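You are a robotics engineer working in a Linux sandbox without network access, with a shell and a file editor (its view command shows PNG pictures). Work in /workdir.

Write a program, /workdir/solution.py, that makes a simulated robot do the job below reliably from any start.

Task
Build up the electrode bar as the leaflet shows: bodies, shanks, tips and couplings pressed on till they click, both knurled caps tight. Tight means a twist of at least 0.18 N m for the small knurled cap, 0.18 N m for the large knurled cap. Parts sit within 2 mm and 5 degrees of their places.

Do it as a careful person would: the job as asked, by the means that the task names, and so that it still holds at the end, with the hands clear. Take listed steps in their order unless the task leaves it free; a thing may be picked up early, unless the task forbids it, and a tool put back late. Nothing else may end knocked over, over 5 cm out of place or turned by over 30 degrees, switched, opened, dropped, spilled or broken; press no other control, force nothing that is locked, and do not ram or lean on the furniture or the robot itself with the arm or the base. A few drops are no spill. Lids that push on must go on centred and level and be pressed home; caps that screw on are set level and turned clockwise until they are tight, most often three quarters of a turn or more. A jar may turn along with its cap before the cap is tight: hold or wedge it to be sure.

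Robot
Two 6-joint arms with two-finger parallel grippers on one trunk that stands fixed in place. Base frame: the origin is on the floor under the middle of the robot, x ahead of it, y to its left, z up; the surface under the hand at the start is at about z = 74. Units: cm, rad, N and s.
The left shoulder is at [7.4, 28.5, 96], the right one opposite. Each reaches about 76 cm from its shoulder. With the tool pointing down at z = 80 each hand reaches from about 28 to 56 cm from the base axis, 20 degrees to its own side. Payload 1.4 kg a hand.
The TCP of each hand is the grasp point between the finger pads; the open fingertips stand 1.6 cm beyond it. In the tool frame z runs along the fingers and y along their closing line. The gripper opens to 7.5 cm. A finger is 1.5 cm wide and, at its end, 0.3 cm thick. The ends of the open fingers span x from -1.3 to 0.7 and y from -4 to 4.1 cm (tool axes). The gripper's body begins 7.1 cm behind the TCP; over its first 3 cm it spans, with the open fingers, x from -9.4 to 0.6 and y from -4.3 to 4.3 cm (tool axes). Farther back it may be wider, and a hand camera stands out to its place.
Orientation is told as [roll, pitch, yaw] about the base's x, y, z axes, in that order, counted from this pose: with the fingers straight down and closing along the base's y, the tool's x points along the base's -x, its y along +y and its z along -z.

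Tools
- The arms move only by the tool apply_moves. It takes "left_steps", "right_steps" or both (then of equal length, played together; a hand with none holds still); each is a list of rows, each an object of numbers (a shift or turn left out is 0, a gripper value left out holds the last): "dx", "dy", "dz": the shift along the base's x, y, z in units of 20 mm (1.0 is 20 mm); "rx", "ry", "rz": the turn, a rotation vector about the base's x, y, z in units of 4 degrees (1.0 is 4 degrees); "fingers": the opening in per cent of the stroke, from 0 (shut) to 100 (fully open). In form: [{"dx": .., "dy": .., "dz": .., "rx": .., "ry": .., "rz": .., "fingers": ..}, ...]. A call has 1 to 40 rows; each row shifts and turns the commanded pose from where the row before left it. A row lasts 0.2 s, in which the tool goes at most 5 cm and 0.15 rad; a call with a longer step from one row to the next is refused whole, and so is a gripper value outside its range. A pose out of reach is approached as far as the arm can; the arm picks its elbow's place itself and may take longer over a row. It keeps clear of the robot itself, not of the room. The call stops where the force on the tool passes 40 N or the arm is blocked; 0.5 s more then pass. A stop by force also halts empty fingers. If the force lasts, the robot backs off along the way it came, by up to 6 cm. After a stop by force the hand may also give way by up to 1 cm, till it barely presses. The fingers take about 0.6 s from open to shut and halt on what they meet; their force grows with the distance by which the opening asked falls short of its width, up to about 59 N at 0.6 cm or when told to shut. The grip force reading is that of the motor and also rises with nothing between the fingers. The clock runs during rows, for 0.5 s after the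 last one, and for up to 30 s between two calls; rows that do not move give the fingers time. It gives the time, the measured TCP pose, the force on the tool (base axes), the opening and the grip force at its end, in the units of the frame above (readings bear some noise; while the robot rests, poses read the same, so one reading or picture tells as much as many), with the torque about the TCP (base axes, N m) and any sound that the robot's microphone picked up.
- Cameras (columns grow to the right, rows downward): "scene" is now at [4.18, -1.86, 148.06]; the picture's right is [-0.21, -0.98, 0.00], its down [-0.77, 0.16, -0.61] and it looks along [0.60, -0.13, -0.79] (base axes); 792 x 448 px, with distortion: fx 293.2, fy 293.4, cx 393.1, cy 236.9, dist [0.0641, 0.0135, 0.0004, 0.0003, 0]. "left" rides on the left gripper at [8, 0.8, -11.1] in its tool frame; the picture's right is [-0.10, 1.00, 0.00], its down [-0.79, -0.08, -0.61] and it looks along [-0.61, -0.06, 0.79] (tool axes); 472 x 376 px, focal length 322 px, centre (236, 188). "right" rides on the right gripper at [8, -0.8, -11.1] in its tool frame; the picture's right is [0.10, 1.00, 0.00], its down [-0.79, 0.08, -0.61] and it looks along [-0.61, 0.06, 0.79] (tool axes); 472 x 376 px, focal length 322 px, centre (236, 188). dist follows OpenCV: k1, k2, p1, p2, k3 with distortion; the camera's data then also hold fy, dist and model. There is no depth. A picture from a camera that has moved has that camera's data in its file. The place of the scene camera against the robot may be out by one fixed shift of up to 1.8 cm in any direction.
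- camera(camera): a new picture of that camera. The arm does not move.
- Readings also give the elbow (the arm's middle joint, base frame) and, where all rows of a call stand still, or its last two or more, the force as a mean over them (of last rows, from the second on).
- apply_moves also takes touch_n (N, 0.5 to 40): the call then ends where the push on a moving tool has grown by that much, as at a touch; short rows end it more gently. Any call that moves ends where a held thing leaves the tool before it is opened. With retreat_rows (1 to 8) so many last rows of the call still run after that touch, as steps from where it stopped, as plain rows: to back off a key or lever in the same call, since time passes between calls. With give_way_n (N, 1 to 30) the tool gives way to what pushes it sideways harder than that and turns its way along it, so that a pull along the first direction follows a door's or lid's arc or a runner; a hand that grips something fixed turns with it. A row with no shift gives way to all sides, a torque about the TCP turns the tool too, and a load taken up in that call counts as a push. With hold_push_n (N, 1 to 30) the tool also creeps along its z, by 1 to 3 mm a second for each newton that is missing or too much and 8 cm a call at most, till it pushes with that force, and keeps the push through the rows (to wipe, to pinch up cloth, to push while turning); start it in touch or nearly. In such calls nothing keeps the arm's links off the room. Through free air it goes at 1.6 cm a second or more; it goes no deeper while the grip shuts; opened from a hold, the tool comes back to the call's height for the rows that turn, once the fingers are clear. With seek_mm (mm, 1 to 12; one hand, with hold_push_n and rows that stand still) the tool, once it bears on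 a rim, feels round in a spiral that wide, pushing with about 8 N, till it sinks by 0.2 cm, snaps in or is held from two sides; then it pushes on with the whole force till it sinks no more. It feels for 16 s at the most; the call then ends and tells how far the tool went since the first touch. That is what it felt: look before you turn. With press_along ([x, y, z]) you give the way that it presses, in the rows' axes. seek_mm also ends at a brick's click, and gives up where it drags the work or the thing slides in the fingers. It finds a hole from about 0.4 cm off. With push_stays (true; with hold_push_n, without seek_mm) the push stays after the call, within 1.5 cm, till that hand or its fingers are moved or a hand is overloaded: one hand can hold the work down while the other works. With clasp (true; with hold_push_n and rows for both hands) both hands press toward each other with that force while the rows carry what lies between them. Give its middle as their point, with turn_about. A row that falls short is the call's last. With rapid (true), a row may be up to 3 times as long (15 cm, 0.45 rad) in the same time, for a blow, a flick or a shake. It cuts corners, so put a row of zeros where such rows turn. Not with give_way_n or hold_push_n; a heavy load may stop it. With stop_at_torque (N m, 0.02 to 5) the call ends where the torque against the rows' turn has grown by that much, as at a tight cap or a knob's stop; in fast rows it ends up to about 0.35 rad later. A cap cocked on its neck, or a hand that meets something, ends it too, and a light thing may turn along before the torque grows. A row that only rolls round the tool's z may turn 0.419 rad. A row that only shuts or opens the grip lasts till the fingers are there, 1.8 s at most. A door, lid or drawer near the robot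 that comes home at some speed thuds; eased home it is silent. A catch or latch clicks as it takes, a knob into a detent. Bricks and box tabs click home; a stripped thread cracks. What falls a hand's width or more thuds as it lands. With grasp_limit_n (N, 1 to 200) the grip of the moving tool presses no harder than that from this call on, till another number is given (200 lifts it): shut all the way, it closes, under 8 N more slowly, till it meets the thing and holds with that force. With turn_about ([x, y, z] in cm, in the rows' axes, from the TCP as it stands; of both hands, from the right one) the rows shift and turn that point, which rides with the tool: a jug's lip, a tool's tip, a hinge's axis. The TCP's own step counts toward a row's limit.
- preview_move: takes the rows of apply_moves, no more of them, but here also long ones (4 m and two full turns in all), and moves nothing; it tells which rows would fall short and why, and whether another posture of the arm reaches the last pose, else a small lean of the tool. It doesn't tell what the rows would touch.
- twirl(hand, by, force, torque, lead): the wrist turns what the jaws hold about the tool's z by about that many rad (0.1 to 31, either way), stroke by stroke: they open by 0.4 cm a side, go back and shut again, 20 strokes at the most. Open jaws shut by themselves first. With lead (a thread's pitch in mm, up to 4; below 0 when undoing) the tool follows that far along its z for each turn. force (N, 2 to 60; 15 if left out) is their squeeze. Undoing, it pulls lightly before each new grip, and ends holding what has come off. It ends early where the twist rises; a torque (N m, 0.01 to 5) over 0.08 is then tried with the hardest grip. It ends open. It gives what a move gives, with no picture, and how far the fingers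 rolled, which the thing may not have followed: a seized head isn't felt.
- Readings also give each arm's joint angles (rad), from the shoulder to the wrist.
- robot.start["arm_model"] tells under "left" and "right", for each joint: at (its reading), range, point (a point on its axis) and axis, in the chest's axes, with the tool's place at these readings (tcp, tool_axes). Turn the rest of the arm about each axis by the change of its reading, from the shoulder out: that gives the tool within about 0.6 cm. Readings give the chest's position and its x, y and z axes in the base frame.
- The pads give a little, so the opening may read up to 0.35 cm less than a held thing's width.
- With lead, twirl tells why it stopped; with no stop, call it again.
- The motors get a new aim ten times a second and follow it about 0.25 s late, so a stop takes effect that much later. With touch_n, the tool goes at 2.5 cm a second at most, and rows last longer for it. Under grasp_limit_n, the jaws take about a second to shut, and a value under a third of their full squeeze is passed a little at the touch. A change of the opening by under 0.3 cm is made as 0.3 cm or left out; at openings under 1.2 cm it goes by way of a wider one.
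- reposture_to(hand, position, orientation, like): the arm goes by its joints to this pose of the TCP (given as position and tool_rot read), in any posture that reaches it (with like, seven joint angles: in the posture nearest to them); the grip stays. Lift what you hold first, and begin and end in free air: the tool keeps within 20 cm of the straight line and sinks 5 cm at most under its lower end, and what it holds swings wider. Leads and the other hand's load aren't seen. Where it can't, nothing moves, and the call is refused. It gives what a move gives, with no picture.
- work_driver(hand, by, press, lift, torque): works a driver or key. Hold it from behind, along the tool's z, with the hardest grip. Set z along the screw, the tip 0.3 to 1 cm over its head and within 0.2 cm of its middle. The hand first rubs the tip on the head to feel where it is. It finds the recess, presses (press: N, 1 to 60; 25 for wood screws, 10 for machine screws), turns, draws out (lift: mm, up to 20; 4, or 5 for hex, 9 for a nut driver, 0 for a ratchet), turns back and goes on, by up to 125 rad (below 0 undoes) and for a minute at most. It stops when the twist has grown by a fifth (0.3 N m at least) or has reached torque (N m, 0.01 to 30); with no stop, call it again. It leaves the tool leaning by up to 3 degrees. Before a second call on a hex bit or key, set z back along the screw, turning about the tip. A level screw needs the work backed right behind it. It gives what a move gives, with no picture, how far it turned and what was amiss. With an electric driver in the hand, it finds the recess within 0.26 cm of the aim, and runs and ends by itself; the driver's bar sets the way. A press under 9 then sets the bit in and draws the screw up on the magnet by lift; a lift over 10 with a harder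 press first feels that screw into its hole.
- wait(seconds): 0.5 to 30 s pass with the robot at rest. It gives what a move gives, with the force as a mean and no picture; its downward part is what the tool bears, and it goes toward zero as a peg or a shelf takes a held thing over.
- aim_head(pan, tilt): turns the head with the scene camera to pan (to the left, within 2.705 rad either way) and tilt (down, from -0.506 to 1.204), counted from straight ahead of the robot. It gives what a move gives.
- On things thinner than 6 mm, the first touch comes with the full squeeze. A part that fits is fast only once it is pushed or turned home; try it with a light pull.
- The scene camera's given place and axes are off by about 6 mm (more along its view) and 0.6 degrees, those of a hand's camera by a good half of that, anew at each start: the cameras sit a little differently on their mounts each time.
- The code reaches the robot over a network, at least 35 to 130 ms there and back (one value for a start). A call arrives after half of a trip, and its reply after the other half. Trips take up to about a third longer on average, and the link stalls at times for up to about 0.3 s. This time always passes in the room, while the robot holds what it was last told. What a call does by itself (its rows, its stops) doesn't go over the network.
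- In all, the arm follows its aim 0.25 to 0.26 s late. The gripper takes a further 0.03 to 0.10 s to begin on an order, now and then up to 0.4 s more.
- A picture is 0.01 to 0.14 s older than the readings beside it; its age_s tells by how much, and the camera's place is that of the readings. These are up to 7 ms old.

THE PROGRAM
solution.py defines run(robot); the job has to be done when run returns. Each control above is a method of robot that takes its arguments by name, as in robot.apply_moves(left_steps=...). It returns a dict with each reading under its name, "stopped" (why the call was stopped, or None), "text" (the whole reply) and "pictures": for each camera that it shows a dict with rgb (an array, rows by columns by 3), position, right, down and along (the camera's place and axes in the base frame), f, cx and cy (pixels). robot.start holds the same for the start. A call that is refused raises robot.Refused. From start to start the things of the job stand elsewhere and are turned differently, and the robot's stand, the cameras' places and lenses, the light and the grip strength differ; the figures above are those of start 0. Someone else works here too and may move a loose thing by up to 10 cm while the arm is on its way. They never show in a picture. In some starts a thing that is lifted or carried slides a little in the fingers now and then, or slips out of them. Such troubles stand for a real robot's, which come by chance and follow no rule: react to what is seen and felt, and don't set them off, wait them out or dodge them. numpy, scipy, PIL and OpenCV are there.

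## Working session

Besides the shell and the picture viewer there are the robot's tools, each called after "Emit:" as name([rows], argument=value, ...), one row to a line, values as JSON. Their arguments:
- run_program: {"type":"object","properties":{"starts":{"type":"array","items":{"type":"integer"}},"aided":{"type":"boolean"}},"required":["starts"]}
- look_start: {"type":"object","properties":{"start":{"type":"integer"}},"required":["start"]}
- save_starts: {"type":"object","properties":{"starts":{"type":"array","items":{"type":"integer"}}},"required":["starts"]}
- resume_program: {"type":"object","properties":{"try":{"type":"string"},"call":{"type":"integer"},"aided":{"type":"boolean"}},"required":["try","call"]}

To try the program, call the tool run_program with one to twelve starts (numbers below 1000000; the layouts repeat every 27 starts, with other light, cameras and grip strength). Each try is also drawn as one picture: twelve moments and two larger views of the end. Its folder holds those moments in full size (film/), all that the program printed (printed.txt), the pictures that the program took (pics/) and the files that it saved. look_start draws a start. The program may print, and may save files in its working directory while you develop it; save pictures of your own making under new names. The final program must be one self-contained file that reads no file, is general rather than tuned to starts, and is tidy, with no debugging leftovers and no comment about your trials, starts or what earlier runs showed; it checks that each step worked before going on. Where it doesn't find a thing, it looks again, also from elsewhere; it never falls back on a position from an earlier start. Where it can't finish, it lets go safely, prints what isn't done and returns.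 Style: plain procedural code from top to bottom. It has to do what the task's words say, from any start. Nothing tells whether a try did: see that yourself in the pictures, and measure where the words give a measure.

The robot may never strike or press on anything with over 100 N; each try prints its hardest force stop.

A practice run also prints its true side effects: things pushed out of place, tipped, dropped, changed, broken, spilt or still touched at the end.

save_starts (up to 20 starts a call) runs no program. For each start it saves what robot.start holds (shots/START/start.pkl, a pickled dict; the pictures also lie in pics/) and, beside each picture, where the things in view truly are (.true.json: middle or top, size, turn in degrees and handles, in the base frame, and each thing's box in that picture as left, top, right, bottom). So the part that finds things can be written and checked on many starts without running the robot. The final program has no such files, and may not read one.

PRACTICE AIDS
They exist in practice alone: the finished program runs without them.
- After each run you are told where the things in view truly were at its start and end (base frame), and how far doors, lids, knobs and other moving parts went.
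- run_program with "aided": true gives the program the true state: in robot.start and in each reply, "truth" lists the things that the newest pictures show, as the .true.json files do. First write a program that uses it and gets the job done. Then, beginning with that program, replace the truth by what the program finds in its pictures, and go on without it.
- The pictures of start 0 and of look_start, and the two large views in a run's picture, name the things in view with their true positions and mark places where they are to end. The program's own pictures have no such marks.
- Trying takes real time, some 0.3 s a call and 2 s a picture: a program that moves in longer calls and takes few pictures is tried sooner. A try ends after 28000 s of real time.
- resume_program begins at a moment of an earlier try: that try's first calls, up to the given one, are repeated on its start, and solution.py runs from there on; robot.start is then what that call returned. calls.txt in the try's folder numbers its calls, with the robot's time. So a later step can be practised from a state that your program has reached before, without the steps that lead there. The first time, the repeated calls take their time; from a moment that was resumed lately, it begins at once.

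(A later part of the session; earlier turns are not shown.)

View /workdir/tmp/a.png

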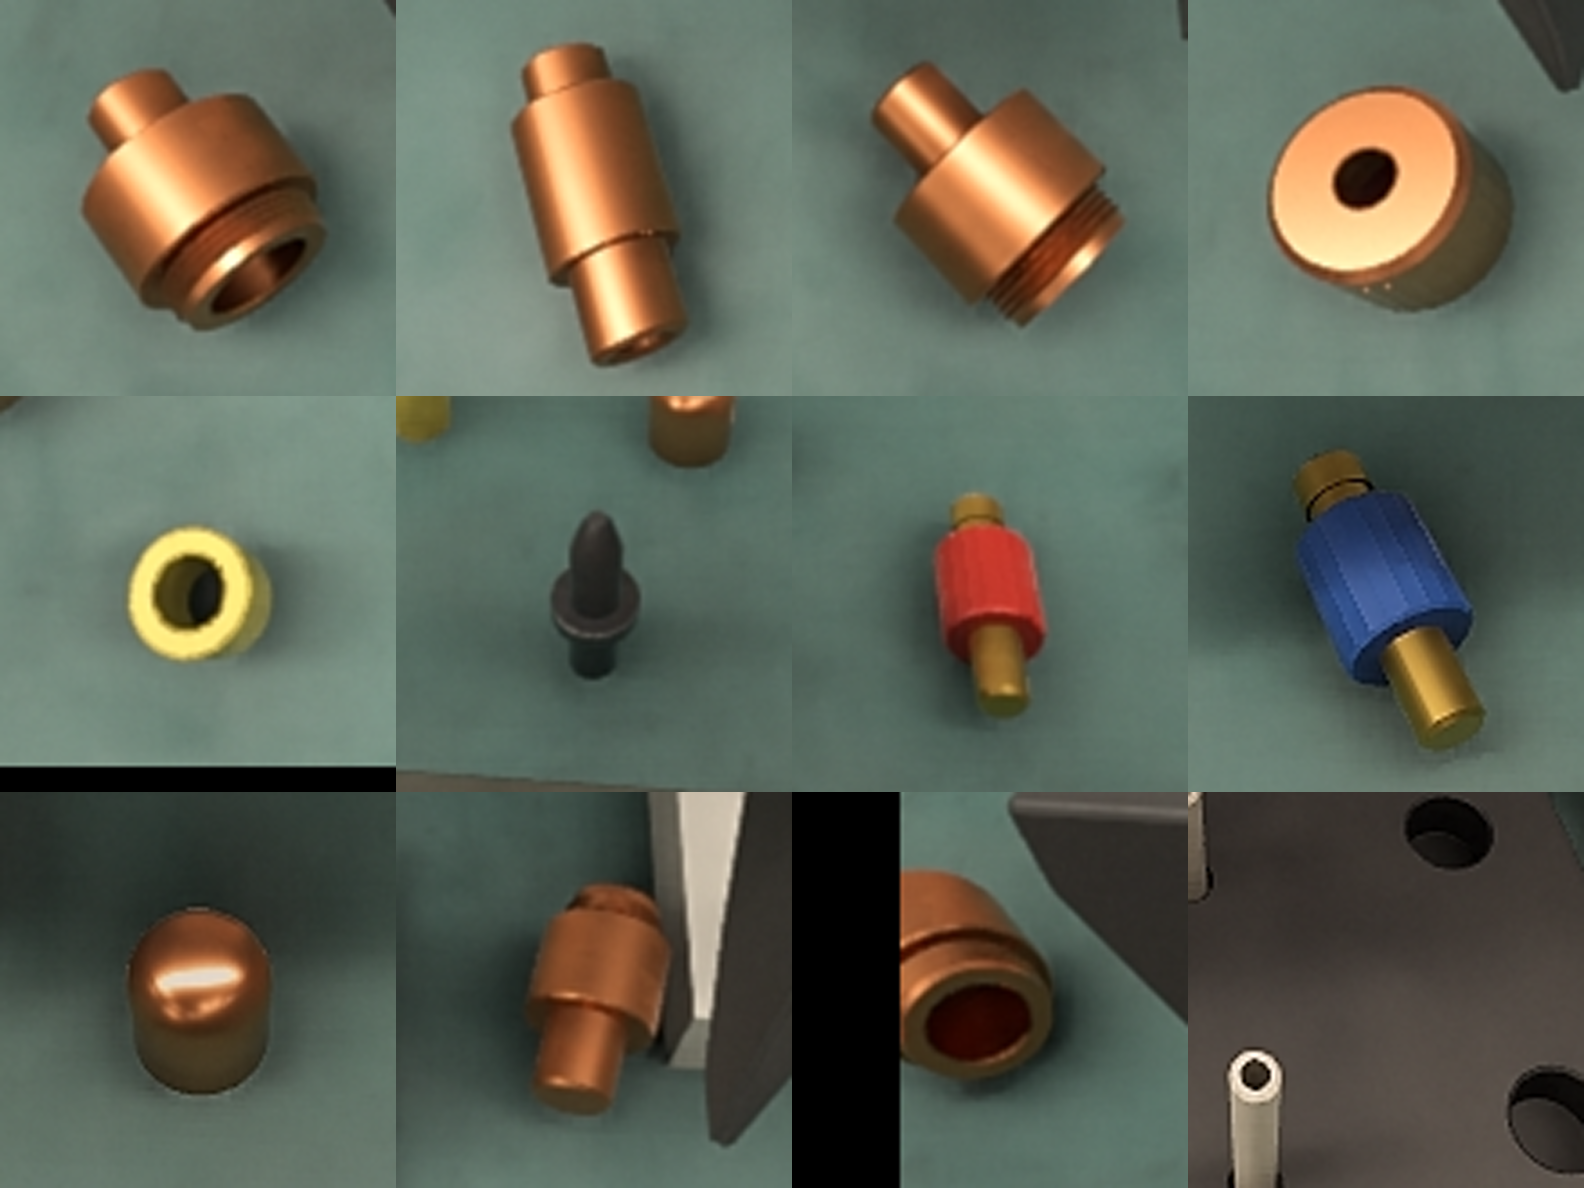

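Emit:
save_starts(starts=[27,28,54])

```text
shots/27: start.pkl, pics/000_scene.true.json, pics/000_right.true.json, pics/000_left.true.json
shots/28: start.pkl, pics/000_scene.true.json, pics/000_right.true.json, pics/000_left.true.json
shots/54: start.pkl, pics/000_scene.true.json, pics/000_right.true.json, pics/000_left.true.json
```

```bash
cd /workdir; python3 - <<'E'
import json,pickle,cv2,numpy as np
for s in (0,27,54,1,28):
    T={}
    for c in ['scene','left','right']:
        for t in json.load(open(f'/workdir/shots/{s}/pics/000_{c}.true.json'))['things']:
            T[t['name']]=t
    st=pickle.load(open(f'shots/{s}/start.pkl','rb'))
    print(s,[(T[k]['centre'],T[k]['yaw']) for k in ('long water tube','blue water coupling','large knurled cap')],st['left_position'],st['head pan, tilt'],st['pictures']['scene']['f'],st['pictures']['left']['f'],st['pictures']['right']['f'])
ims=[]
for s in list(range(6,20))+[27]:
    st=pickle.load(open(f'shots/{s}/start.pkl','rb'))
    c=st['pictures']['scene']; d=np.array([52,-8,75])-c['position']
    u=int(c['cx']+c['f']*d@c['right']/(d@c['along']));v=int(c['cy']+c['f']*d@c['down']/(d@c['along']))
    im=np.pad(c['rgb'],((200,200),(200,200),(0,0)))[v+200-110:v+200+90,u+200-190:u+200+190,::-1]
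    im=cv2.resize(im,None,fx=1.55,fy=1.55,interpolation=cv2.INTER_CUBIC); cv2.putText(im,str(s),(4,20),0,0.7,(0,255,255),2)
    ims.append(im)
cv2.imwrite('tmp/a.png',np.vstack([np.hstack(ims[i:i+3]) for i in range(0,15,3)]))
E
```

```text
0 [([37.7, 14.8, 78.5], -85.0), ([40.9, 28.0, 75.0], -164.0), ([36.6, -29.0, 75.4], -97.0)] [27.26, 2.8, 97.15] [-0.209, 0.909] 293.2 321.6 321.6
27 [([37.7, 14.8, 78.5], -85.0), ([40.9, 28.0, 75.0], -164.0), ([36.6, -29.0, 75.4], -97.0)] [26.87, 5.56, 97.04] [-0.194, 1.038] 329.9 321.6 321.6
54 [([37.7, 14.8, 78.5], -85.0), ([40.9, 28.0, 75.0], -164.0), ([36.6, -29.0, 75.4], -97.0)] [26.63, 5.89, 97.15] [-0.005, 1.021] 321.2 321.6 321.6
1 [([44.2, 20.0, 78.5], -82.0), ([32.7, -1.3, 75.0], -33.0), ([42.3, -30.9, 75.4], -171.0)] [31.2, 11.83, 97.06] [-0.068, 1.051] 271.4 321.6 321.6
28 [([44.2, 20.0, 78.5], -82.0), ([32.7, -1.3, 75.0], -33.0), ([42.3, -30.9, 75.4], -171.0)] [27.75, 43.77, 96.96] [-0.349, 1.037] 339.7 321.6 321.6
```

View /workdir/tmp/a.png

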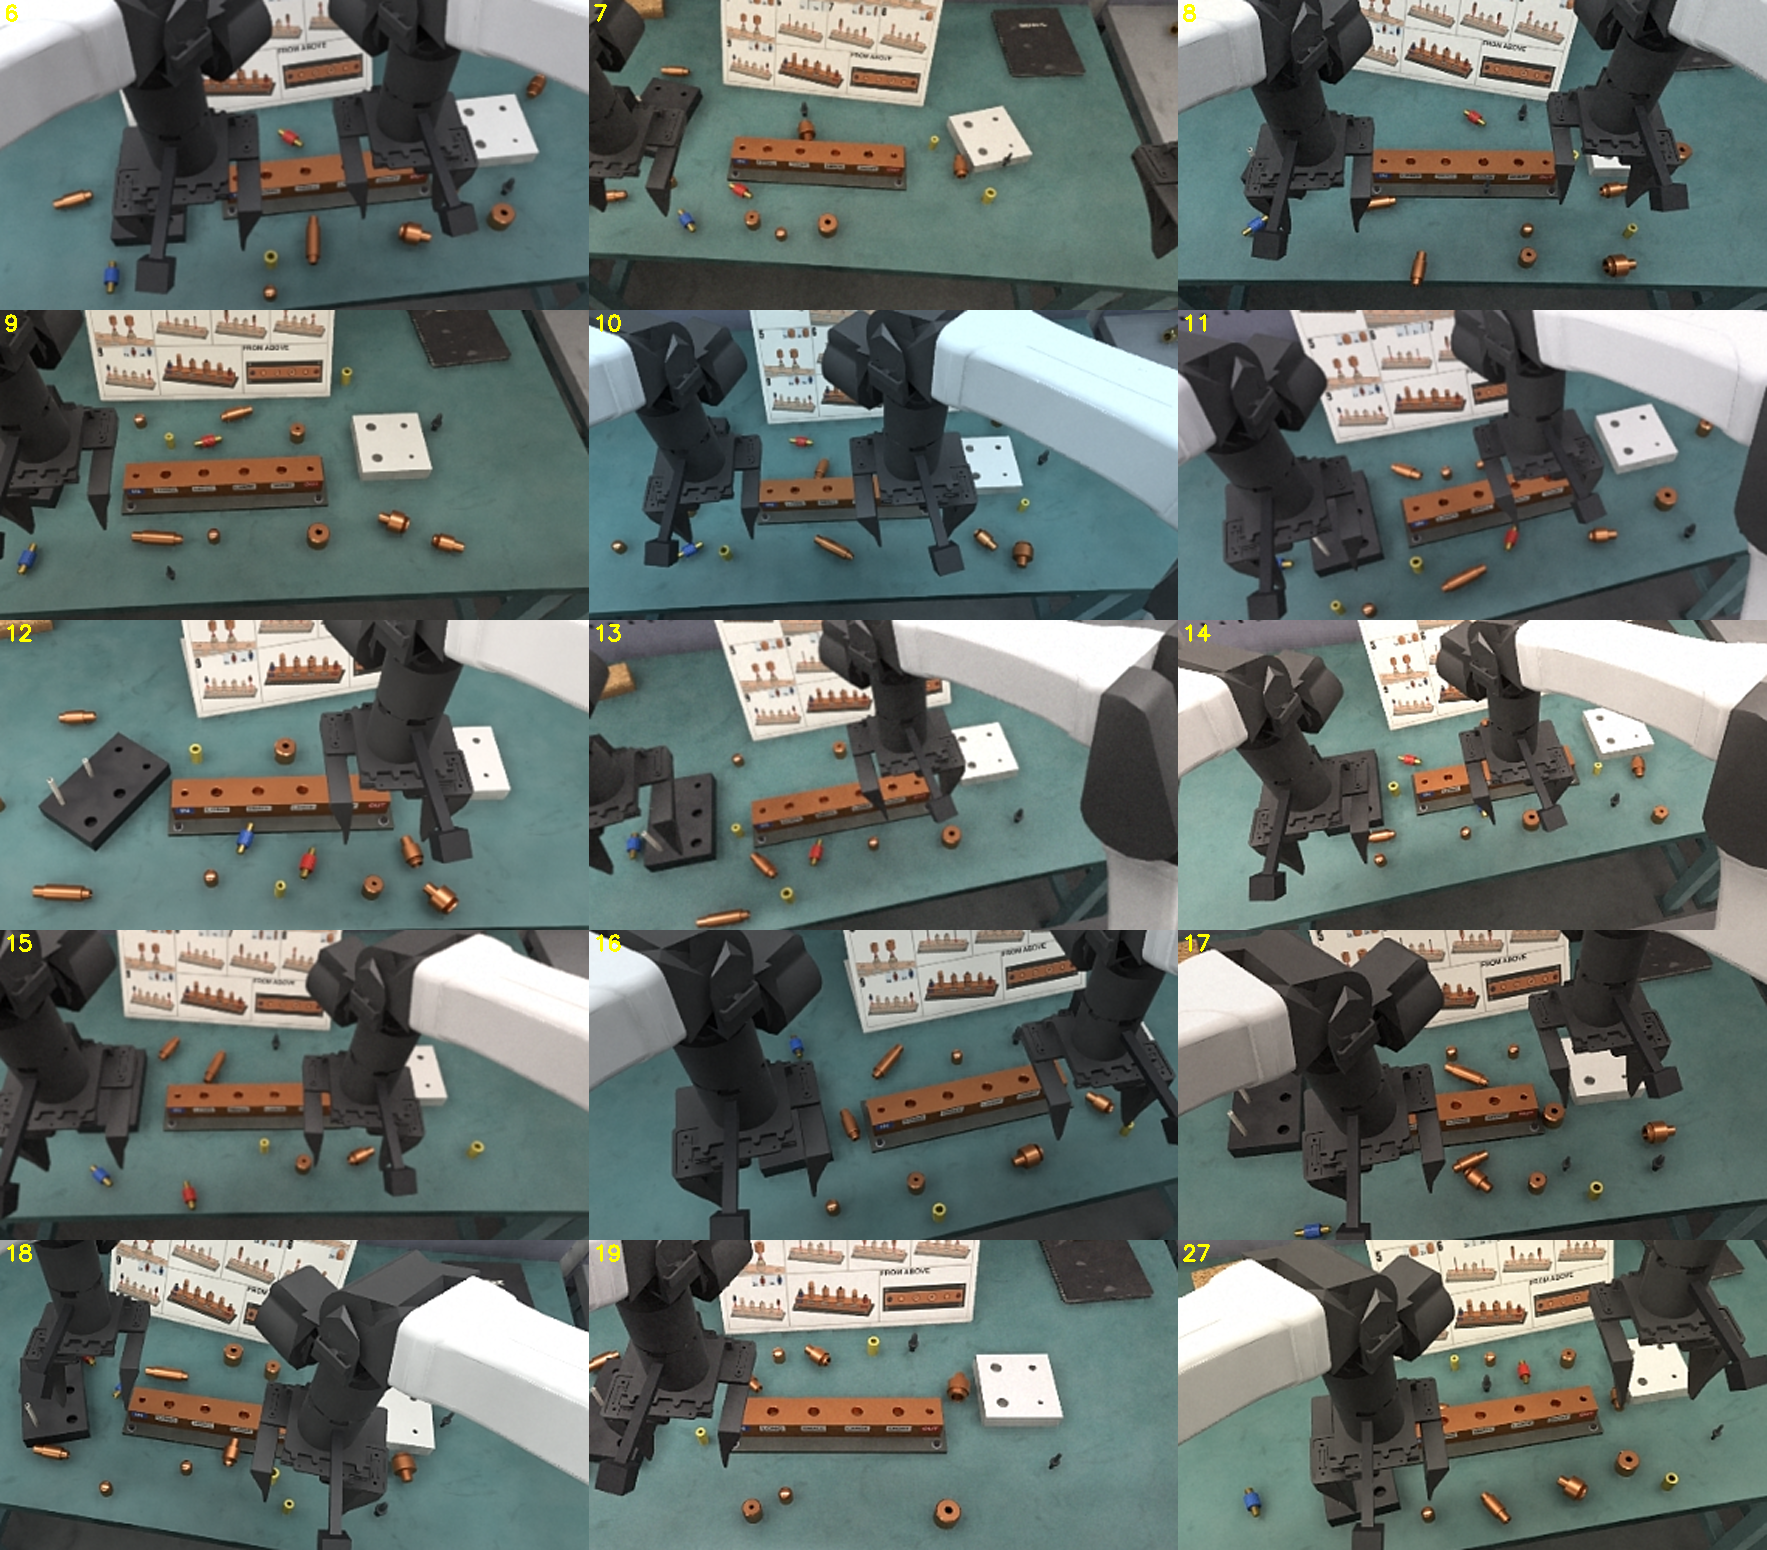

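```bash
cd /workdir; cat > kin.py <<'E'
import numpy as np
from scipy.spatial.transform import Rotation as Rot
R0=np.diag([-1.,1,-1])
def rmat(rpy): return Rot.from_euler('xyz',rpy).as_matrix()@R0
def rpy_of(R): return Rot.from_matrix(R@R0).as_euler('xyz')
def rot(v): return Rot.from_rotvec(v).as_matrix()
def rvec(R): return Rot.from_matrix(R).as_rotvec()
SIDE={'left':1.,'right':-1.}
LO=np.array([-2.583,-1.535,0.035,-1.535,0.035,-2.059]);HI=np.array([3.019,2.059,3.054,1.535,3.106,2.059])
L1,L2,L3,BEND=26.4,25.22,7.38,0.2402
TOOL=np.array([4.35,0,16.67])
def Rz(a): c,s=np.cos(a),np.sin(a); return np.array([[c,-s,0],[s,c,0],[0,0,1]])
def Ry(a): c,s=np.cos(a),np.sin(a); return np.array([[c,0,s],[0,1,0],[-s,0,c]])
def Rx(a): c,s=np.cos(a),np.sin(a); return np.array([[1,0,0],[0,c,-s],[0,s,c]])
def fk(h,q,full=False):
    s=SIDE[h]; A=Rz(-s*q[0]); b=np.array([6,30*s,96.])
    p2=b+A[:,0]*2; p3=p2+(A@Ry(q[1]))[:,2]*L1; p4=p3+(A@Ry(q[1]+q[2]-BEND))[:,2]*L2
    B=A@Ry(q[1]+q[2]+q[3]); w=p4+B[:,2]*L3
    R=B@Rx(s*-(q[4]-np.pi/2))@Rz(-s*q[5])
    p=w+R@TOOL
    if full: return p,R,[b,p2,p3,p4,w,w],[np.array([0,0,-s]),A[:,1],A[:,1],A[:,1],-s*B[:,0],-s*R[:,2]]
    return p,R
def ik(h,p,R):
    s=SIDE[h]; w=p-R@TOOL; d=w-np.array([6,30*s,96.])
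    a=np.arctan2(d[1],d[0]); M=Rz(-a)@R
    ph=np.arctan2(M[0,2],M[2,2])%(2*np.pi); t=-np.arcsin(np.clip(M[1,2],-1,1))
    N=(Ry(ph)@Rx(t)).T@M; r=np.arctan2(N[1,0],N[0,0])
    x=np.hypot(d[0],d[1])-2-L3*np.sin(ph); z=d[2]-L3*np.cos(ph); D=np.hypot(x,z)
    c=(D*D-L1*L1-L2*L2)/(2*L1*L2); e=np.arccos(np.clip(c,-1,1))
    q2=np.arctan2(x,z)-np.arctan2(L2*np.sin(e),L1+L2*np.cos(e))
    return np.array([-s*a,q2,e+BEND,ph-q2-e-BEND,np.pi/2-s*t,-s*r]),L1+L2-D
def joints(r,h): return np.array(r[h+'_joint angles'])[[0,1,3,4,5,6]]
def ok(h,p,R,m=0.05,slack=0.7):
    q,s=ik(h,np.array(p,float),R); return s>slack and (q>LO+m).all() and (q<HI-m).all()
E
python3 - <<'E'
import sys; sys.path.insert(0,'/workdir')
from kin import *
import pickle
np.set_printoptions(precision=3,suppress=True,linewidth=160)
log=pickle.load(open('/workdir/runs/004_start0/log.pkl','rb'))
for r,c in log[::3]:
  for h in SIDE:
    q=joints(r,h); p,R=fk(h,q)
    print(h,p-r[h+'_position'],rvec(R@rmat(r[h+'_tool_rot']).T),ik(h,np.array(r[h+'_position']),rmat(r[h+'_tool_rot']))[0]-q)
for r,c in log[::4]:
  for h,k in c['pictures'].items():
    R=rmat(r[h+'_tool_rot']); print(h,R.T@(k['position']-r[h+'_position']),R.T@k['right'],R.T@k['down'],R.T@k['along'],k['age_s'])
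print(c['text'],c.keys())
E
```

```text
left [ 0.047  0.023 -0.021] [-0.    -0.002  0.   ] [ 0.001 -0.001  0.     0.002  0.001  0.001]
right [ 0.06  -0.045  0.016] [ 0.001  0.    -0.001] [ 0.002 -0.011  0.022 -0.011  0.002  0.   ]
left [ 0.054  0.016 -0.07 ] [-0.001  0.     0.   ] [ 0.    -0.003 -0.     0.002  0.001  0.   ]
right [ 0.029 -0.002 -0.008] [0.001 0.    0.   ] [ 0.    -0.002  0.002 -0.001  0.001  0.   ]
left [ 0.086  0.033 -0.027] [-0.  0.  0.] [-0.    -0.004  0.002  0.001  0.    -0.   ]
right [ 0.052 -0.032 -0.009] [ 0.     0.001 -0.002] [ 0.001 -0.003  0.006 -0.003  0.001 -0.   ]
left [ 0.086  0.013 -0.037] [-0.  0.  0.] [-0.001 -0.004  0.002  0.001  0.    -0.001]
right [ 0.069  0.019 -0.022] [ 0.001 -0.    -0.001] [-0.    -0.002  0.003 -0.     0.001 -0.   ]
left [ 0.076  0.023 -0.047] [0.002 0.    0.   ] [-0.001 -0.003  0.     0.002 -0.002 -0.001]
right [-0.003 -0.    -0.028] [ 0.     0.001 -0.   ] [ 0.    -0.001  0.     0.001  0.     0.   ]
left [ 0.066  0.023 -0.047] [0.002 0.    0.   ] [-0.001 -0.002  0.     0.002 -0.002 -0.001]
right [ 0.044 -0.021 -0.052] [-0.002 -0.    -0.   ] [-0.001 -0.002  0.001  0.002 -0.001 -0.001]
left [0.109 0.028 0.011] [ 0.    -0.003 -0.   ] [ 0.001 -0.001  0.003  0.001 -0.001  0.001]
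right [ 0.029  0.004 -0.044] [0.001 0.002 0.001] [-0.    -0.004  0.002 -0.001  0.     0.001]
left [ 0.009 -0.021  0.024] [-0.     0.001  0.   ] [ 0.    -0.001  0.002 -0.002  0.001  0.   ]
right [ 0.069 -0.019 -0.022] [ 0.001  0.    -0.001] [ 0.001 -0.003  0.003 -0.     0.001 -0.   ]
right [  8.077  -0.753 -11.13 ] [ 0.097  0.995 -0.   ] [-0.786  0.077 -0.613] [-0.61  0.06  0.79] 0.026
right [  8.088  -0.725 -10.994] [0.097 0.995 0.   ] [-0.787  0.077 -0.612] [-0.609  0.059  0.791] 0.052
right [  8.056  -0.765 -10.992] [ 0.098  0.995 -0.001] [-0.788  0.077 -0.611] [-0.608  0.061  0.791] 0.054
right [  8.053  -0.731 -11.012] [ 0.096  0.995 -0.   ] [-0.787  0.076 -0.612] [-0.609  0.059  0.791] 0.034
left [  7.961   0.749 -11.036] [-0.098  0.995  0.001] [-0.787 -0.077 -0.611] [-0.609 -0.06   0.791] 0.053
left [  7.947   0.761 -11.044] [-0.098  0.995  0.001] [-0.787 -0.077 -0.613] [-0.61  -0.061  0.79 ] 0.023
taken dict_keys(['stopped', 'text', 'taken', 'truth', 'pictures'])
```

```bash
cd /workdir; cat > dev.py <<'E'
import numpy as np, pickle, time
from kin import *
np.set_printoptions(precision=2,suppress=True,linewidth=170)
class Dev:
    def __init__(s,robot):
        s.robot=robot; s.r=robot.start; s.log=[]
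        s.cmd={h:list(s.pose(h)) for h in SIDE}
    def pose(s,h): return np.array(s.r[h+'_position']),rmat(s.r[h+'_tool_rot'])
    def sync(s,h): s.cmd[h]=list(s.pose(h))
    def rows(s,h,p,R,n=None,f=None,v=3.5,w=0.13):
        p0,Ra=s.cmd[h]; d=np.array(p,float)-p0; rv=rvec(R@Ra.T)
        n=n or int(max(np.linalg.norm(d)/v,np.linalg.norm(rv)/w))+1
        r=dict(zip(['dx','dy','dz','rx','ry','rz'],[float(x) for x in list(d/n/2)+list(np.degrees(rv)/n/4)]))
        if f is not None: r['fingers']=f
        s.cmd[h]=[np.array(p,float),R]
        return [dict(r) for _ in range(n)]
    def call(s,name,quiet=False,**k):
        s.r=r=getattr(s.robot,name)(**k)
        ex=[l for l in r['text'].split('\n') if not l.startswith(('time','left_','right_','chest','head','left joints','right joints'))]
        if ex or r['stopped']: print('   !!',r['stopped'],ex)
        return r
    def show(s,h,tag=''):
        r=s.r; p,R=s.pose(h)
        print(f"{r['time']:.1f}",tag,h,p,'err',p-s.cmd[h][0],np.degrees(rvec(R@s.cmd[h][1].T)),'F',r[h+'_force'],'M',r[h+'_moment'],'gap',r[h+'_finger_gap'],r[h+'_grasp_force'],flush=True)
    def go(s,h,p,R=None,f=None,n=None,tag='',v=3.5,**k):
        if R is None: R=s.cmd[h][1]
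        r=s.call('apply_moves',**{h+'_steps':s.rows(h,p,R,n,f,v)},**k); s.show(h,tag)
        if r['stopped'] or 'out of reach' in r['text']: s.sync(h)
        return r
    def pic(s,h,tag=''):
        c=s.robot.camera(camera=h); s.log.append(dict(r=s.r,cam=h,pic=c['pictures'][h],truth=c.get('truth'),tag=tag,cmd={a:list(b) for a,b in s.cmd.items()})); return c
    def save(s): pickle.dump(s.log,open('log.pkl','wb'))
E
cat > solution.py <<'E'
import sys; sys.path.insert(0,'/workdir')
from dev import *
def run(robot):
    t0=time.time(); print(t0)
    d=Dev(robot); rng=np.random.default_rng(1)
    d.go('left',[25,40,100],rmat([0,0,0])); d.go('right',[25,-40,100],rmat([0,0,0]))
    d.call('aim_head',pan=-0.1,tilt=1.0); d.pic('scene')
    for h in ('right','left'):
        s=SIDE[h]; d.go(h,[35,15*s,97],rmat([0,0,0]),f=30); k=0
        while k<22:
            R=rmat([rng.uniform(-.45,.45),rng.uniform(-.6,.3),rng.uniform(-1.1,1.1)])
            tgt=np.array([47,rng.uniform(-22,-2) if s<0 else rng.uniform(-12,0),77])
            view=R@np.array([-0.45,0,0.89]); p=tgt-view*rng.uniform(22,32)-R@np.array([8,0,-11.])
            p0,Ra=d.cmd[h]
            if not all(ok(h,p0+(p-p0)*t,rot(rvec(R@Ra.T)*t)@Ra,0.1,1.5) for t in (.25,.5,.75,1)) or p[2]<86 or view[2]>-0.6: continue
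            d.go(h,p,R); d.pic(h); k+=1
        d.go(h,[35,15*s,95],rmat([0,0,0]))
        for tgt in ([40,12*s,88],[40.2,12*s,88],[40.2,12.2*s,88],[40.2,12.2*s,87.8],[40,12*s,88]):
            tgt=np.array(tgt)
            for i in range(4):
                p,R=d.pose(h)
                d.go(h,d.cmd[h][0]+tgt-p,rmat([0,0,0])@R.T@d.cmd[h][1]); print('     res',d.pose(h)[0]-tgt,np.degrees(d.r[h+'_tool_rot']))
        d.go(h,[25,40*s,100],rmat([0,0,0]))
    d.save(); print('real',time.time()-t0)
E
```

```text
(no output)
```

Emit:
run_program(starts=[0,27,54], aided=true)

```text
start 0: the program ran to its end; ended at 134 s after 138 calls; force stops 0; side effects: none; picture: runs/006_start0/film.png
truly, at the start (base frame, cm): long water tube middle [37.7, 14.8, 78.5], turned -85.0 degrees; short water tube middle [43.7, 15.3, 77.5], turned -85.0 degrees; small insulating bush middle [61.5, -5.6, 75.4], turned 77.0 degrees; small ceramic pin middle [39.1, -44.7, 76.1], turned -174.0 degrees; large insulating bush middle [32.2, -34.3, 75.4], turned 87.0 degrees; large ceramic pin middle [55.6, -10.3, 76.1], turned -76.0 degrees; long copper shank middle [52.4, -0.3, 75.9], turned -21.0 degrees; domed welding tip middle [61.6, -12.0, 75.1], turned -58.0 degrees; short copper shank middle [33.1, -7.4, 75.1], turned -151.0 degrees; domed welding tip middle [34.0, 2.7, 75.1], turned 167.0 degrees; small electrode body middle [48.9, -31.8, 75.3], turned -104.0 degrees; small knurled cap middle [58.8, -25.6, 75.4], turned 68.0 degrees; large electrode body middle [34.1, -19.4, 75.7], turned 45.0 degrees; large knurled cap middle [36.6, -29.0, 75.4], turned -97.0 degrees; blue water coupling middle [40.9, 28.0, 75.0], turned -164.0 degrees; red water coupling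 middle [57.6, -17.3, 75.0], turned 178.0 degrees
truly, at the end (base frame, cm): long water tube middle [37.7, 14.8, 78.5], turned -85.0 degrees; short water tube middle [43.7, 15.3, 77.5], turned -85.0 degrees; small insulating bush middle [61.5, -5.6, 75.4], turned 77.0 degrees; small ceramic pin middle [39.1, -44.7, 76.1], turned -174.0 degrees; large insulating bush middle [32.2, -34.3, 75.4], turned 87.0 degrees; large ceramic pin middle [55.6, -10.3, 76.1], turned -76.0 degrees; long copper shank middle [52.4, -0.3, 75.9], turned -21.0 degrees; domed welding tip middle [61.6, -12.0, 75.1], turned -58.0 degrees; short copper shank middle [33.1, -7.4, 75.1], turned -151.0 degrees; domed welding tip middle [34.0, 2.7, 75.1], turned 167.0 degrees; small electrode body middle [48.9, -31.8, 75.3], turned -104.0 degrees; small knurled cap middle [58.8, -25.6, 75.4], turned 68.0 degrees; large electrode body middle [34.1, -19.4, 75.7], turned 45.0 degrees; large knurled cap middle [36.6, -29.0, 75.4], turned -97.0 degrees; blue water coupling middle [40.9, 28.0, 75.0], turned -164.0 degrees; red water coupling middle [57.6, -17.3, 75.0], turned 178.0 degrees
27 0.1
     res [ 0.05 -0.04  0.05] [ 0.   -0.11  0.  ]
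122.4  left [40.32 12.02 88.03] err [ 0.03  0.15 -0.09] [-0.12  0.4   0.34] F [4.8, -3.1, 0.2] M [0.0, 0.01, 0.05] gap 2.27 0.1
     res [0.12 0.02 0.03] [-0.11 -0.17  0.11]
123.1  left [40.06 12.14 87.9 ] err [-0.11  0.09 -0.19] [-0.    0.4   0.34] F [3.2, -1.8, -1.0] M [0.02, 0.03, 0.01] gap 2.27 0.0
     res [-0.14 -0.06 -0.1 ] [0.11 0.   0.  ]
123.9  left [40.06 12.14 87.94] err [-0.25  0.03 -0.25] [0.11 0.52 0.34] F [-2.1, 1.1, -0.9] M [-0.01, -0.06, 0.03] gap 2.27 0.0
     res [-0.14 -0.06 -0.06] [0.11 0.11 0.  ]
124.6  left [40.26 12.18 88.13] err [-0.19  0.01 -0.12] [0.11 0.35 0.34] F [-2.8, 0.7, 0.0] M [-0.02, -0.05, 0.02] gap 2.27 0.0
     res [ 0.06 -0.02  0.13] [ 0.   -0.17  0.  ]
125.5  left [40.29 12.17 88.16] err [-0.1  -0.02  0.04] [-0.    0.06  0.34] F [6.0, -3.1, 0.3] M [0.03, 0.04, 0.0] gap 2.27 0.1
     res [ 0.09 -0.03  0.16] [-0.11 -0.29  0.  ]
126.3  left [40.14 12.22 87.72] err [-0.16  0.   -0.04] [0.   0.   0.23] F [4.1, -2.6, 1.3] M [0.01, 0.03, 0.03] gap 2.27 0.0
     res [-0.06  0.02 -0.08] [ 0.   -0.06 -0.11]
127.0  left [40.1  12.25 87.83] err [-0.26  0.05 -0.01] [-0.23  0.06  0.34] F [2.1, -1.2, 0.0] M [0.07, 0.02, 0.05] gap 2.27 0.0
     res [-0.1   0.05  0.03] [-0.23  0.06  0.11]
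127.8  left [40.34 12.17 88.05] err [-0.12  0.02  0.24] [-0.4  -0.06  0.05] F [-5.7, 2.2, -1.1] M [-0.01, 0.0, 0.0] gap 2.27 0.1
     res [ 0.14 -0.03  0.25] [-0.17 -0.11 -0.29]
128.5  left [40.26 12.06 87.94] err [-0.06 -0.12  0.38] [-0.4  -0.29 -0.06] F [-4.1, 3.7, -0.4] M [-0.04, -0.04, -0.03] gap 2.27 0.1
     res [ 0.06 -0.14  0.14] [ 0.   -0.23 -0.11]
129.3  left [40.11 12.14 87.8 ] err [0.05 0.02 0.18] [-0.29 -0.17 -0.06] F [1.5, 0.1, 0.4] M [-0.03, 0.0, -0.01] gap 2.27 0.0
     res [ 0.11  0.14 -0.2 ] [0.11 0.11 0.  ]
130.0  left [40.01 12.1  87.86] err [0.06 0.12 0.04] [-0.17 -0.    0.05] F [1.7, -0.6, -0.3] M [0.02, -0.04, -0.04] gap 2.27 0.0
     res [ 0.01  0.1  -0.14] [0.11 0.17 0.11]
130.8  left [39.96 12.13 87.91] err [ 0.02  0.25 -0.05] [-0.06  0.4   0.34] F [5.8, -2.9, -0.3] M [0.04, 0.01, 0.04] gap 2.27 0.0
     res [-0.04  0.13 -0.09] [0.11 0.4  0.29]
131.5  left [39.91 11.97 87.9 ] err [-0.07  0.22 -0.15] [0.06 0.8  0.45] F [-1.9, 1.2, -1.2] M [-0.03, 0.01, -0.01] gap 2.27 0.1
     res [-0.09 -0.03 -0.1 ] [0.11 0.4  0.11]
134.1  left [ 24.84  40.27 100.02] err [-0.16  0.27  0.02] [-0.11  0.46 -0.11] F [3.1, -0.4, 0.2] M [0.01, 0.0, 0.1] gap 2.27 0.2
real 104.93687558174133

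start 27: the program ran to its end; ended at 133 s after 138 calls; force stops 0; side effects: none; picture: runs/006_start27/film.png
truly, at the start (base frame, cm): long water tube middle [37.7, 14.8, 78.5], turned -85.0 degrees; small insulating bush middle [61.5, -5.6, 75.4], turned 77.0 degrees; small ceramic pin middle [39.1, -44.7, 76.1], turned -174.0 degrees; large insulating bush middle [32.2, -34.3, 75.4], turned 87.0 degrees; large ceramic pin middle [55.6, -10.3, 76.1], turned -76.0 degrees; long copper shank middle [52.4, -0.3, 75.9], turned -21.0 degrees; domed welding tip middle [61.6, -12.0, 75.1], turned -58.0 degrees; short copper shank middle [33.1, -7.4, 75.1], turned -151.0 degrees; domed welding tip middle [34.0, 2.7, 75.1], turned 167.0 degrees; small electrode body middle [48.9, -31.8, 75.3], turned -104.0 degrees; small knurled cap middle [58.8, -25.6, 75.4], turned 68.0 degrees; large electrode body middle [34.1, -19.4, 75.7], turned 45.0 degrees; large knurled cap middle [36.6, -29.0, 75.4], turned -97.0 degrees; blue water coupling middle [40.9, 28.0, 75.0], turned -164.0 degrees; red water coupling middle [57.6, -17.3, 75.0], turned 178.0 degrees; black shank holder middle [44.0, 12.5, 75.4], turned -85.0 degrees
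truly, at the end (base frame, cm): long water tube middle [37.7, 14.8, 78.5], turned -85.0 degrees; short water tube middle [43.7, 15.3, 77.5], turned -85.0 degrees; small insulating bush middle [61.5, -5.6, 75.4], turned 77.0 degrees; small ceramic pin middle [39.1, -44.7, 76.1], turned -174.0 degrees; large insulating bush middle [32.2, -34.3, 75.4], turned 87.0 degrees; large ceramic pin middle [55.6, -10.3, 76.1], turned -76.0 degrees; long copper shank middle [52.4, -0.3, 75.9], turned -21.0 degrees; domed welding tip middle [61.6, -12.0, 75.1], turned -58.0 degrees; short copper shank middle [33.1, -7.4, 75.1], turned -151.0 degrees; domed welding tip middle [34.0, 2.7, 75.1], turned 167.0 degrees; small electrode body middle [48.9, -31.8, 75.3], turned -104.0 degrees; small knurled cap middle [58.8, -25.6, 75.4], turned 68.0 degrees; large electrode body middle [34.1, -19.4, 75.7], turned 45.0 degrees; large knurled cap middle [36.6, -29.0, 75.4], turned -97.0 degrees; blue water coupling middle [40.9, 28.0, 75.0], turned -164.0 degrees; red water coupling middle [57.6, -17.3, 75.0], turned 178.0 degrees
     res [-0.03  0.    0.  ] [-0.11  0.   -0.11]
121.1  left [40.19 12.04 88.01] err [-0.11 -0.1   0.11] [-0.52 -0.06  0.06] F [-1.3, 1.9, -0.9] M [0.01, 0.0, -0.02] gap 2.21 0.1
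     res [-0.01  0.04  0.01] [-0.11  0.    0.  ]
121.9  left [40.27 12.16 88.03] err [-0.04 -0.14  0.14] [-0.63 -0.06  0.17] F [-1.7, -0.5, 0.3] M [-0.03, 0.0, 0.02] gap 2.21 0.1
     res [ 0.07 -0.04  0.03] [-0.11  0.    0.11]
122.6  left [40.31 12.23 88.03] err [ 0.07 -0.11  0.17] [-0.4  -0.29  0.28] F [5.5, -3.9, 0.4] M [-0.01, 0.07, 0.03] gap 2.21 0.0
     res [0.11 0.03 0.03] [ 0.23 -0.23  0.11]
123.3  left [40.21 12.2  88.05] err [ 0.08 -0.11  0.22] [-0.17 -0.29  0.4 ] F [4.3, -1.8, 0.7] M [0.03, -0.01, 0.01] gap 2.21 0.0
     res [0.01 0.   0.05] [0.23 0.   0.11]
124.2  left [39.87 12.22 87.6 ] err [-0.25 -0.09 -0.18] [ 0.    0.23 -0.17] F [-5.9, 2.0, -1.4] M [-0.06, 0.0, -0.04] gap 2.21 0.1
     res [-0.33  0.02 -0.4 ] [ 0.17  0.52 -0.57]
125.0  left [40.25 12.29 87.97] err [-0.2   0.   -0.01] [-0.11  0.23 -0.34] F [-8.3, 2.7, -2.1] M [-0.02, -0.02, 0.05] gap 2.21 0.0
     res [0.05 0.09 0.17] [-0.11  0.   -0.17]
125.7  left [40.26 12.2  88.  ] err [-0.14  0.    0.19] [-0.23  0.23 -0.34] F [-1.5, 1.0, 0.1] M [0.01, -0.02, -0.03] gap 2.21 0.0
     res [0.06 0.   0.2 ] [-0.11  0.    0.  ]
126.4  left [40.23 12.1  87.88] err [-0.11 -0.1   0.27] [-0.4   0.06 -0.46] F [7.8, -3.1, 0.2] M [0.03, 0.08, -0.04] gap 2.21 0.1
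     res [ 0.03 -0.1   0.08] [-0.17 -0.17 -0.11]
127.2  left [40.28 12.25 87.82] err [-0.03 -0.05  0.29] [-0.51  0.   -0.34] F [1.2, -0.6, 0.0] M [0.04, 0.05, 0.03] gap 2.21 0.1
     res [0.08 0.05 0.02] [-0.11 -0.06  0.11]
127.9  left [40.06 12.16 87.78] err [0.03 0.11 0.07] [-0.11  0.    0.06] F [0.2, -0.3, -0.6] M [-0.01, -0.05, -0.02] gap 2.21 0.0
     res [ 0.06  0.16 -0.22] [0.4 0.  0.4]
128.7  left [39.93 12.15 87.84] err [-0.04  0.26 -0.09] [0.   0.41 0.12] F [0.3, 0.4, -1.3] M [-0.01, 0.02, -0.01] gap 2.21 0.0
     res [-0.07  0.15 -0.16] [0.11 0.4  0.06]
129.4  left [40.05 11.95 88.1 ] err [0.01 0.21 0.01] [-0.23  0.    0.23] F [4.0, -2.2, -0.5] M [0.03, 0.0, -0.03] gap 2.21 0.0
     res [ 0.05 -0.05  0.1 ] [-0.23 -0.4   0.11]
130.2  left [39.94 11.98 88.06] err [-0.05  0.19  0.07] [-0.23 -0.11  0.29] F [-7.9, 3.5, -0.8] M [-0.05, -0.08, 0.01] gap 2.21 0.1
     res [-0.06 -0.02  0.06] [ 0.   -0.11  0.06]
132.7  left [24.7  40.2  99.82] err [-0.3   0.2  -0.18] [0.23 0.4  0.23] F [1.0, -1.5, -1.9] M [0.1, -0.04, 0.09] gap 2.21 0.1
real 110.23125910758972

start 54: the program ran to its end; ended at 135 s after 138 calls; force stops 0; side effects: none; picture: runs/006_start54/film.png
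truly, at the start (base frame, cm): long water tube middle [37.7, 14.8, 78.5], turned -85.0 degrees; small insulating bush middle [61.5, -5.6, 75.4], turned 77.0 degrees; small ceramic pin middle [39.1, -44.7, 76.1], turned -174.0 degrees; large insulating bush middle [32.2, -34.3, 75.4], turned 87.0 degrees; large ceramic pin middle [55.6, -10.3, 76.1], turned -76.0 degrees; long copper shank middle [52.4, -0.3, 75.9], turned -21.0 degrees; domed welding tip middle [61.6, -12.0, 75.1], turned -58.0 degrees; short copper shank middle [33.1, -7.4, 75.1], turned -151.0 degrees; domed welding tip middle [34.0, 2.7, 75.1], turned 167.0 degrees; small electrode body middle [48.9, -31.8, 75.3], turned -104.0 degrees; small knurled cap middle [58.8, -25.6, 75.4], turned 68.0 degrees; large electrode body middle [34.1, -19.4, 75.7], turned 45.0 degrees; large knurled cap middle [36.6, -29.0, 75.4], turned -97.0 degrees; blue water coupling middle [40.9, 28.0, 75.0], turned -164.0 degrees; red water coupling middle [57.6, -17.3, 75.0], turned 178.0 degrees; black shank holder middle [44.0, 12.5, 75.4], turned -85.0 degrees
truly, at the end (base frame, cm): long water tube middle [37.7, 14.8, 78.5], turned -85.0 degrees; short water tube middle [43.7, 15.3, 77.5], turned -85.0 degrees; small insulating bush middle [61.5, -5.6, 75.4], turned 77.0 degrees; small ceramic pin middle [39.1, -44.7, 76.1], turned -174.0 degrees; large insulating bush middle [32.2, -34.3, 75.4], turned 87.0 degrees; large ceramic pin middle [55.6, -10.3, 76.1], turned -76.0 degrees; long copper shank middle [52.4, -0.3, 75.9], turned -21.0 degrees; domed welding tip middle [61.6, -12.0, 75.1], turned -58.0 degrees; short copper shank middle [33.1, -7.4, 75.1], turned -151.0 degrees; domed welding tip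 middle [34.0, 2.7, 75.1], turned 167.0 degrees; small electrode body middle [48.9, -31.8, 75.3], turned -104.0 degrees; small knurled cap middle [58.8, -25.6, 75.4], turned 68.0 degrees; large electrode body middle [34.1, -19.4, 75.7], turned 45.0 degrees; large knurled cap middle [36.6, -29.0, 75.4], turned -97.0 degrees; blue water coupling middle [40.9, 28.0, 75.0], turned -164.0 degrees; red water coupling middle [57.6, -17.3, 75.0], turned 178.0 degrees
1, 0.0, 0.03] gap 2.2 0.1
     res [ 0.02 -0.03  0.02] [0. 0. 0.]
123.3  left [40.22 11.99 88.  ] err [0.06 0.15 0.25] [-0.4  -0.23  0.29] F [-2.0, 1.2, -0.6] M [-0.03, 0.0, 0.03] gap 2.2 0.1
     res [ 0.02 -0.01  0.  ] [0. 0. 0.]
124.1  left [40.2  12.13 87.86] err [0.06 0.08 0.11] [-0.4  -0.11  0.17] F [1.6, -0.8, -0.2] M [0.01, 0.0, 0.03] gap 2.2 0.0
     res [ 0.   -0.07 -0.14] [ 0.    0.11 -0.11]
124.8  left [40.18 12.18 87.89] err [0.04 0.06 0.  ] [-0.29  0.11  0.17] F [2.6, -1.3, -1.3] M [-0.01, -0.02, -0.02] gap 2.2 0.1
     res [-0.02 -0.02 -0.11] [0.11 0.23 0.  ]
125.7  left [40.08 12.07 87.93] err [-0.08 -0.07 -0.07] [-0.17  0.11 -0.12] F [10.2, -3.8, -0.2] M [-0.03, 0.08, -0.07] gap 2.2 0.1
     res [-0.12 -0.13 -0.07] [ 0.11  0.   -0.29]
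126.4  left [40.15 12.24 87.91] err [-0.13 -0.03 -0.16] [-0.06  0.23 -0.12] F [-2.4, 0.3, -1.5] M [-0.03, -0.06, 0.01] gap 2.2 0.1
     res [-0.05  0.04 -0.09] [0.11 0.11 0.  ]
127.2  left [40.1  12.08 87.94] err [-0.23 -0.15 -0.02] [-0.06  0.23 -0.29] F [6.5, -2.3, 0.7] M [0.06, 0.07, -0.05] gap 2.2 0.1
     res [-0.1  -0.12  0.14] [ 0.    0.   -0.17]
127.9  left [40.29 12.26 87.86] err [-0.14 -0.09  0.04] [-0.12 -0.   -0.12] F [1.9, -1.6, 0.0] M [-0.03, 0.01, 0.02] gap 2.2 0.1
     res [0.09 0.06 0.06] [-0.06 -0.23  0.17]
128.7  left [40.29 12.28 87.84] err [-0.05 -0.01  0.08] [-0.17 -0.23 -0.06] F [1.4, -0.9, 1.1] M [-0.01, -0.02, -0.01] gap 2.2 0.1
     res [0.09 0.08 0.04] [-0.06 -0.23  0.06]
129.4  left [40.18 12.28 87.89] err [-0.07  0.07  0.17] [-0.06 -0.06  0.05] F [-2.4, 1.2, -0.6] M [-0.01, 0.01, 0.02] gap 2.2 0.0
     res [-0.02  0.08  0.09] [0.11 0.17 0.11]
130.2  left [40.11 12.16 87.92] err [0.04 0.23 0.09] [-0.06  0.11  0.17] F [-0.1, 1.1, -0.8] M [0.02, -0.02, 0.01] gap 2.2 0.1
     res [ 0.11  0.16 -0.08] [0.   0.17 0.11]
131.1  left [40.   11.94 87.92] err [0.04 0.17 0.01] [-0.06  0.29  0.28] F [-1.6, 0.7, -0.2] M [0.02, -0.01, -0.03] gap 2.2 0.1
     res [ 0.   -0.06 -0.08] [0.   0.17 0.11]
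131.9  left [40.02 11.94 87.87] err [ 0.06  0.11 -0.12] [-0.06  0.17  0.4 ] F [0.7, 0.2, 0.6] M [-0.04, -0.01, 0.02] gap 2.2 0.0
     res [ 0.02 -0.06 -0.13] [ 0.   -0.11  0.11]
132.6  left [39.97 12.   87.9 ] err [ 0.03  0.11 -0.22] [0.06 0.29 0.17] F [-0.2, 1.4, -0.6] M [0.03, -0.01, 0.03] gap 2.2 0.1
     res [-0.03  0.   -0.1 ] [ 0.11  0.11 -0.23]
135.2  left [24.97 39.95 99.97] err [-0.03 -0.05 -0.03] [-0.    0.29  0.23] F [0.8, -0.9, -1.9] M [0.04, -0.04, 0.04] gap 2.2 0.1
real 108.89374113082886
```

```bash
cd /workdir; for d in runs/00[5-9]*; do head -1 $d/printed.txt; tail -1 $d/printed.txt; done; sed -n 1,70p runs/005*/printed.txt | cut -c1-150
```

```text
1798253496.218483
real 104.93687558174133
1798253491.057231
real 110.23125910758972
1798253491.3565094
real 108.89374113082886sed: can't read runs/005*/printed.txt: No such file or directory
```

```bash
cd /workdir; python3 - <<'E'
import pickle,cv2,numpy as np
log=pickle.load(open('runs/006_start0/log.pkl','rb'))
ims=[]
for i in (2,5,9,13,26,33):
    im=log[i]['pic']['rgb'][::-1,::-1,::-1]
    im=cv2.resize(im,None,fx=1.3,fy=1.3,interpolation=cv2.INTER_CUBIC); cv2.putText(im,str(i),(4,20),0,0.7,(0,255,255),2); ims.append(im)
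cv2.imwrite('tmp/a.png',np.vstack([np.hstack(ims[i:i+3]) for i in (0,3)]))
im=log[0]['pic']['rgb'][:,:,::-1]
c=log[0]['pic']; print({k:v for k,v in c.items() if k!='rgb'})
cv2.imwrite('tmp/b.png',cv2.resize(im[190:290,300:520],None,fx=6,fy=6,interpolation=cv2.INTER_CUBIC))
E
```

```text
{'position': array([  3.62,  -0.81, 147.27]), 'right': array([-0.0986, -0.9951,  0.    ]), 'down': array([-0.8376,  0.083 , -0.54  ]), 'along': array([ 0.5374, -0.0533, -0.8417]), 'f': 293.2, 'cx': 393.1, 'cy': 236.9, 'fy': 293.4, 'dist': array([0.0641, 0.0135, 0.0004, 0.0003, 0.    ]), 'model': 'radial', 'age_s': 0.036}
```

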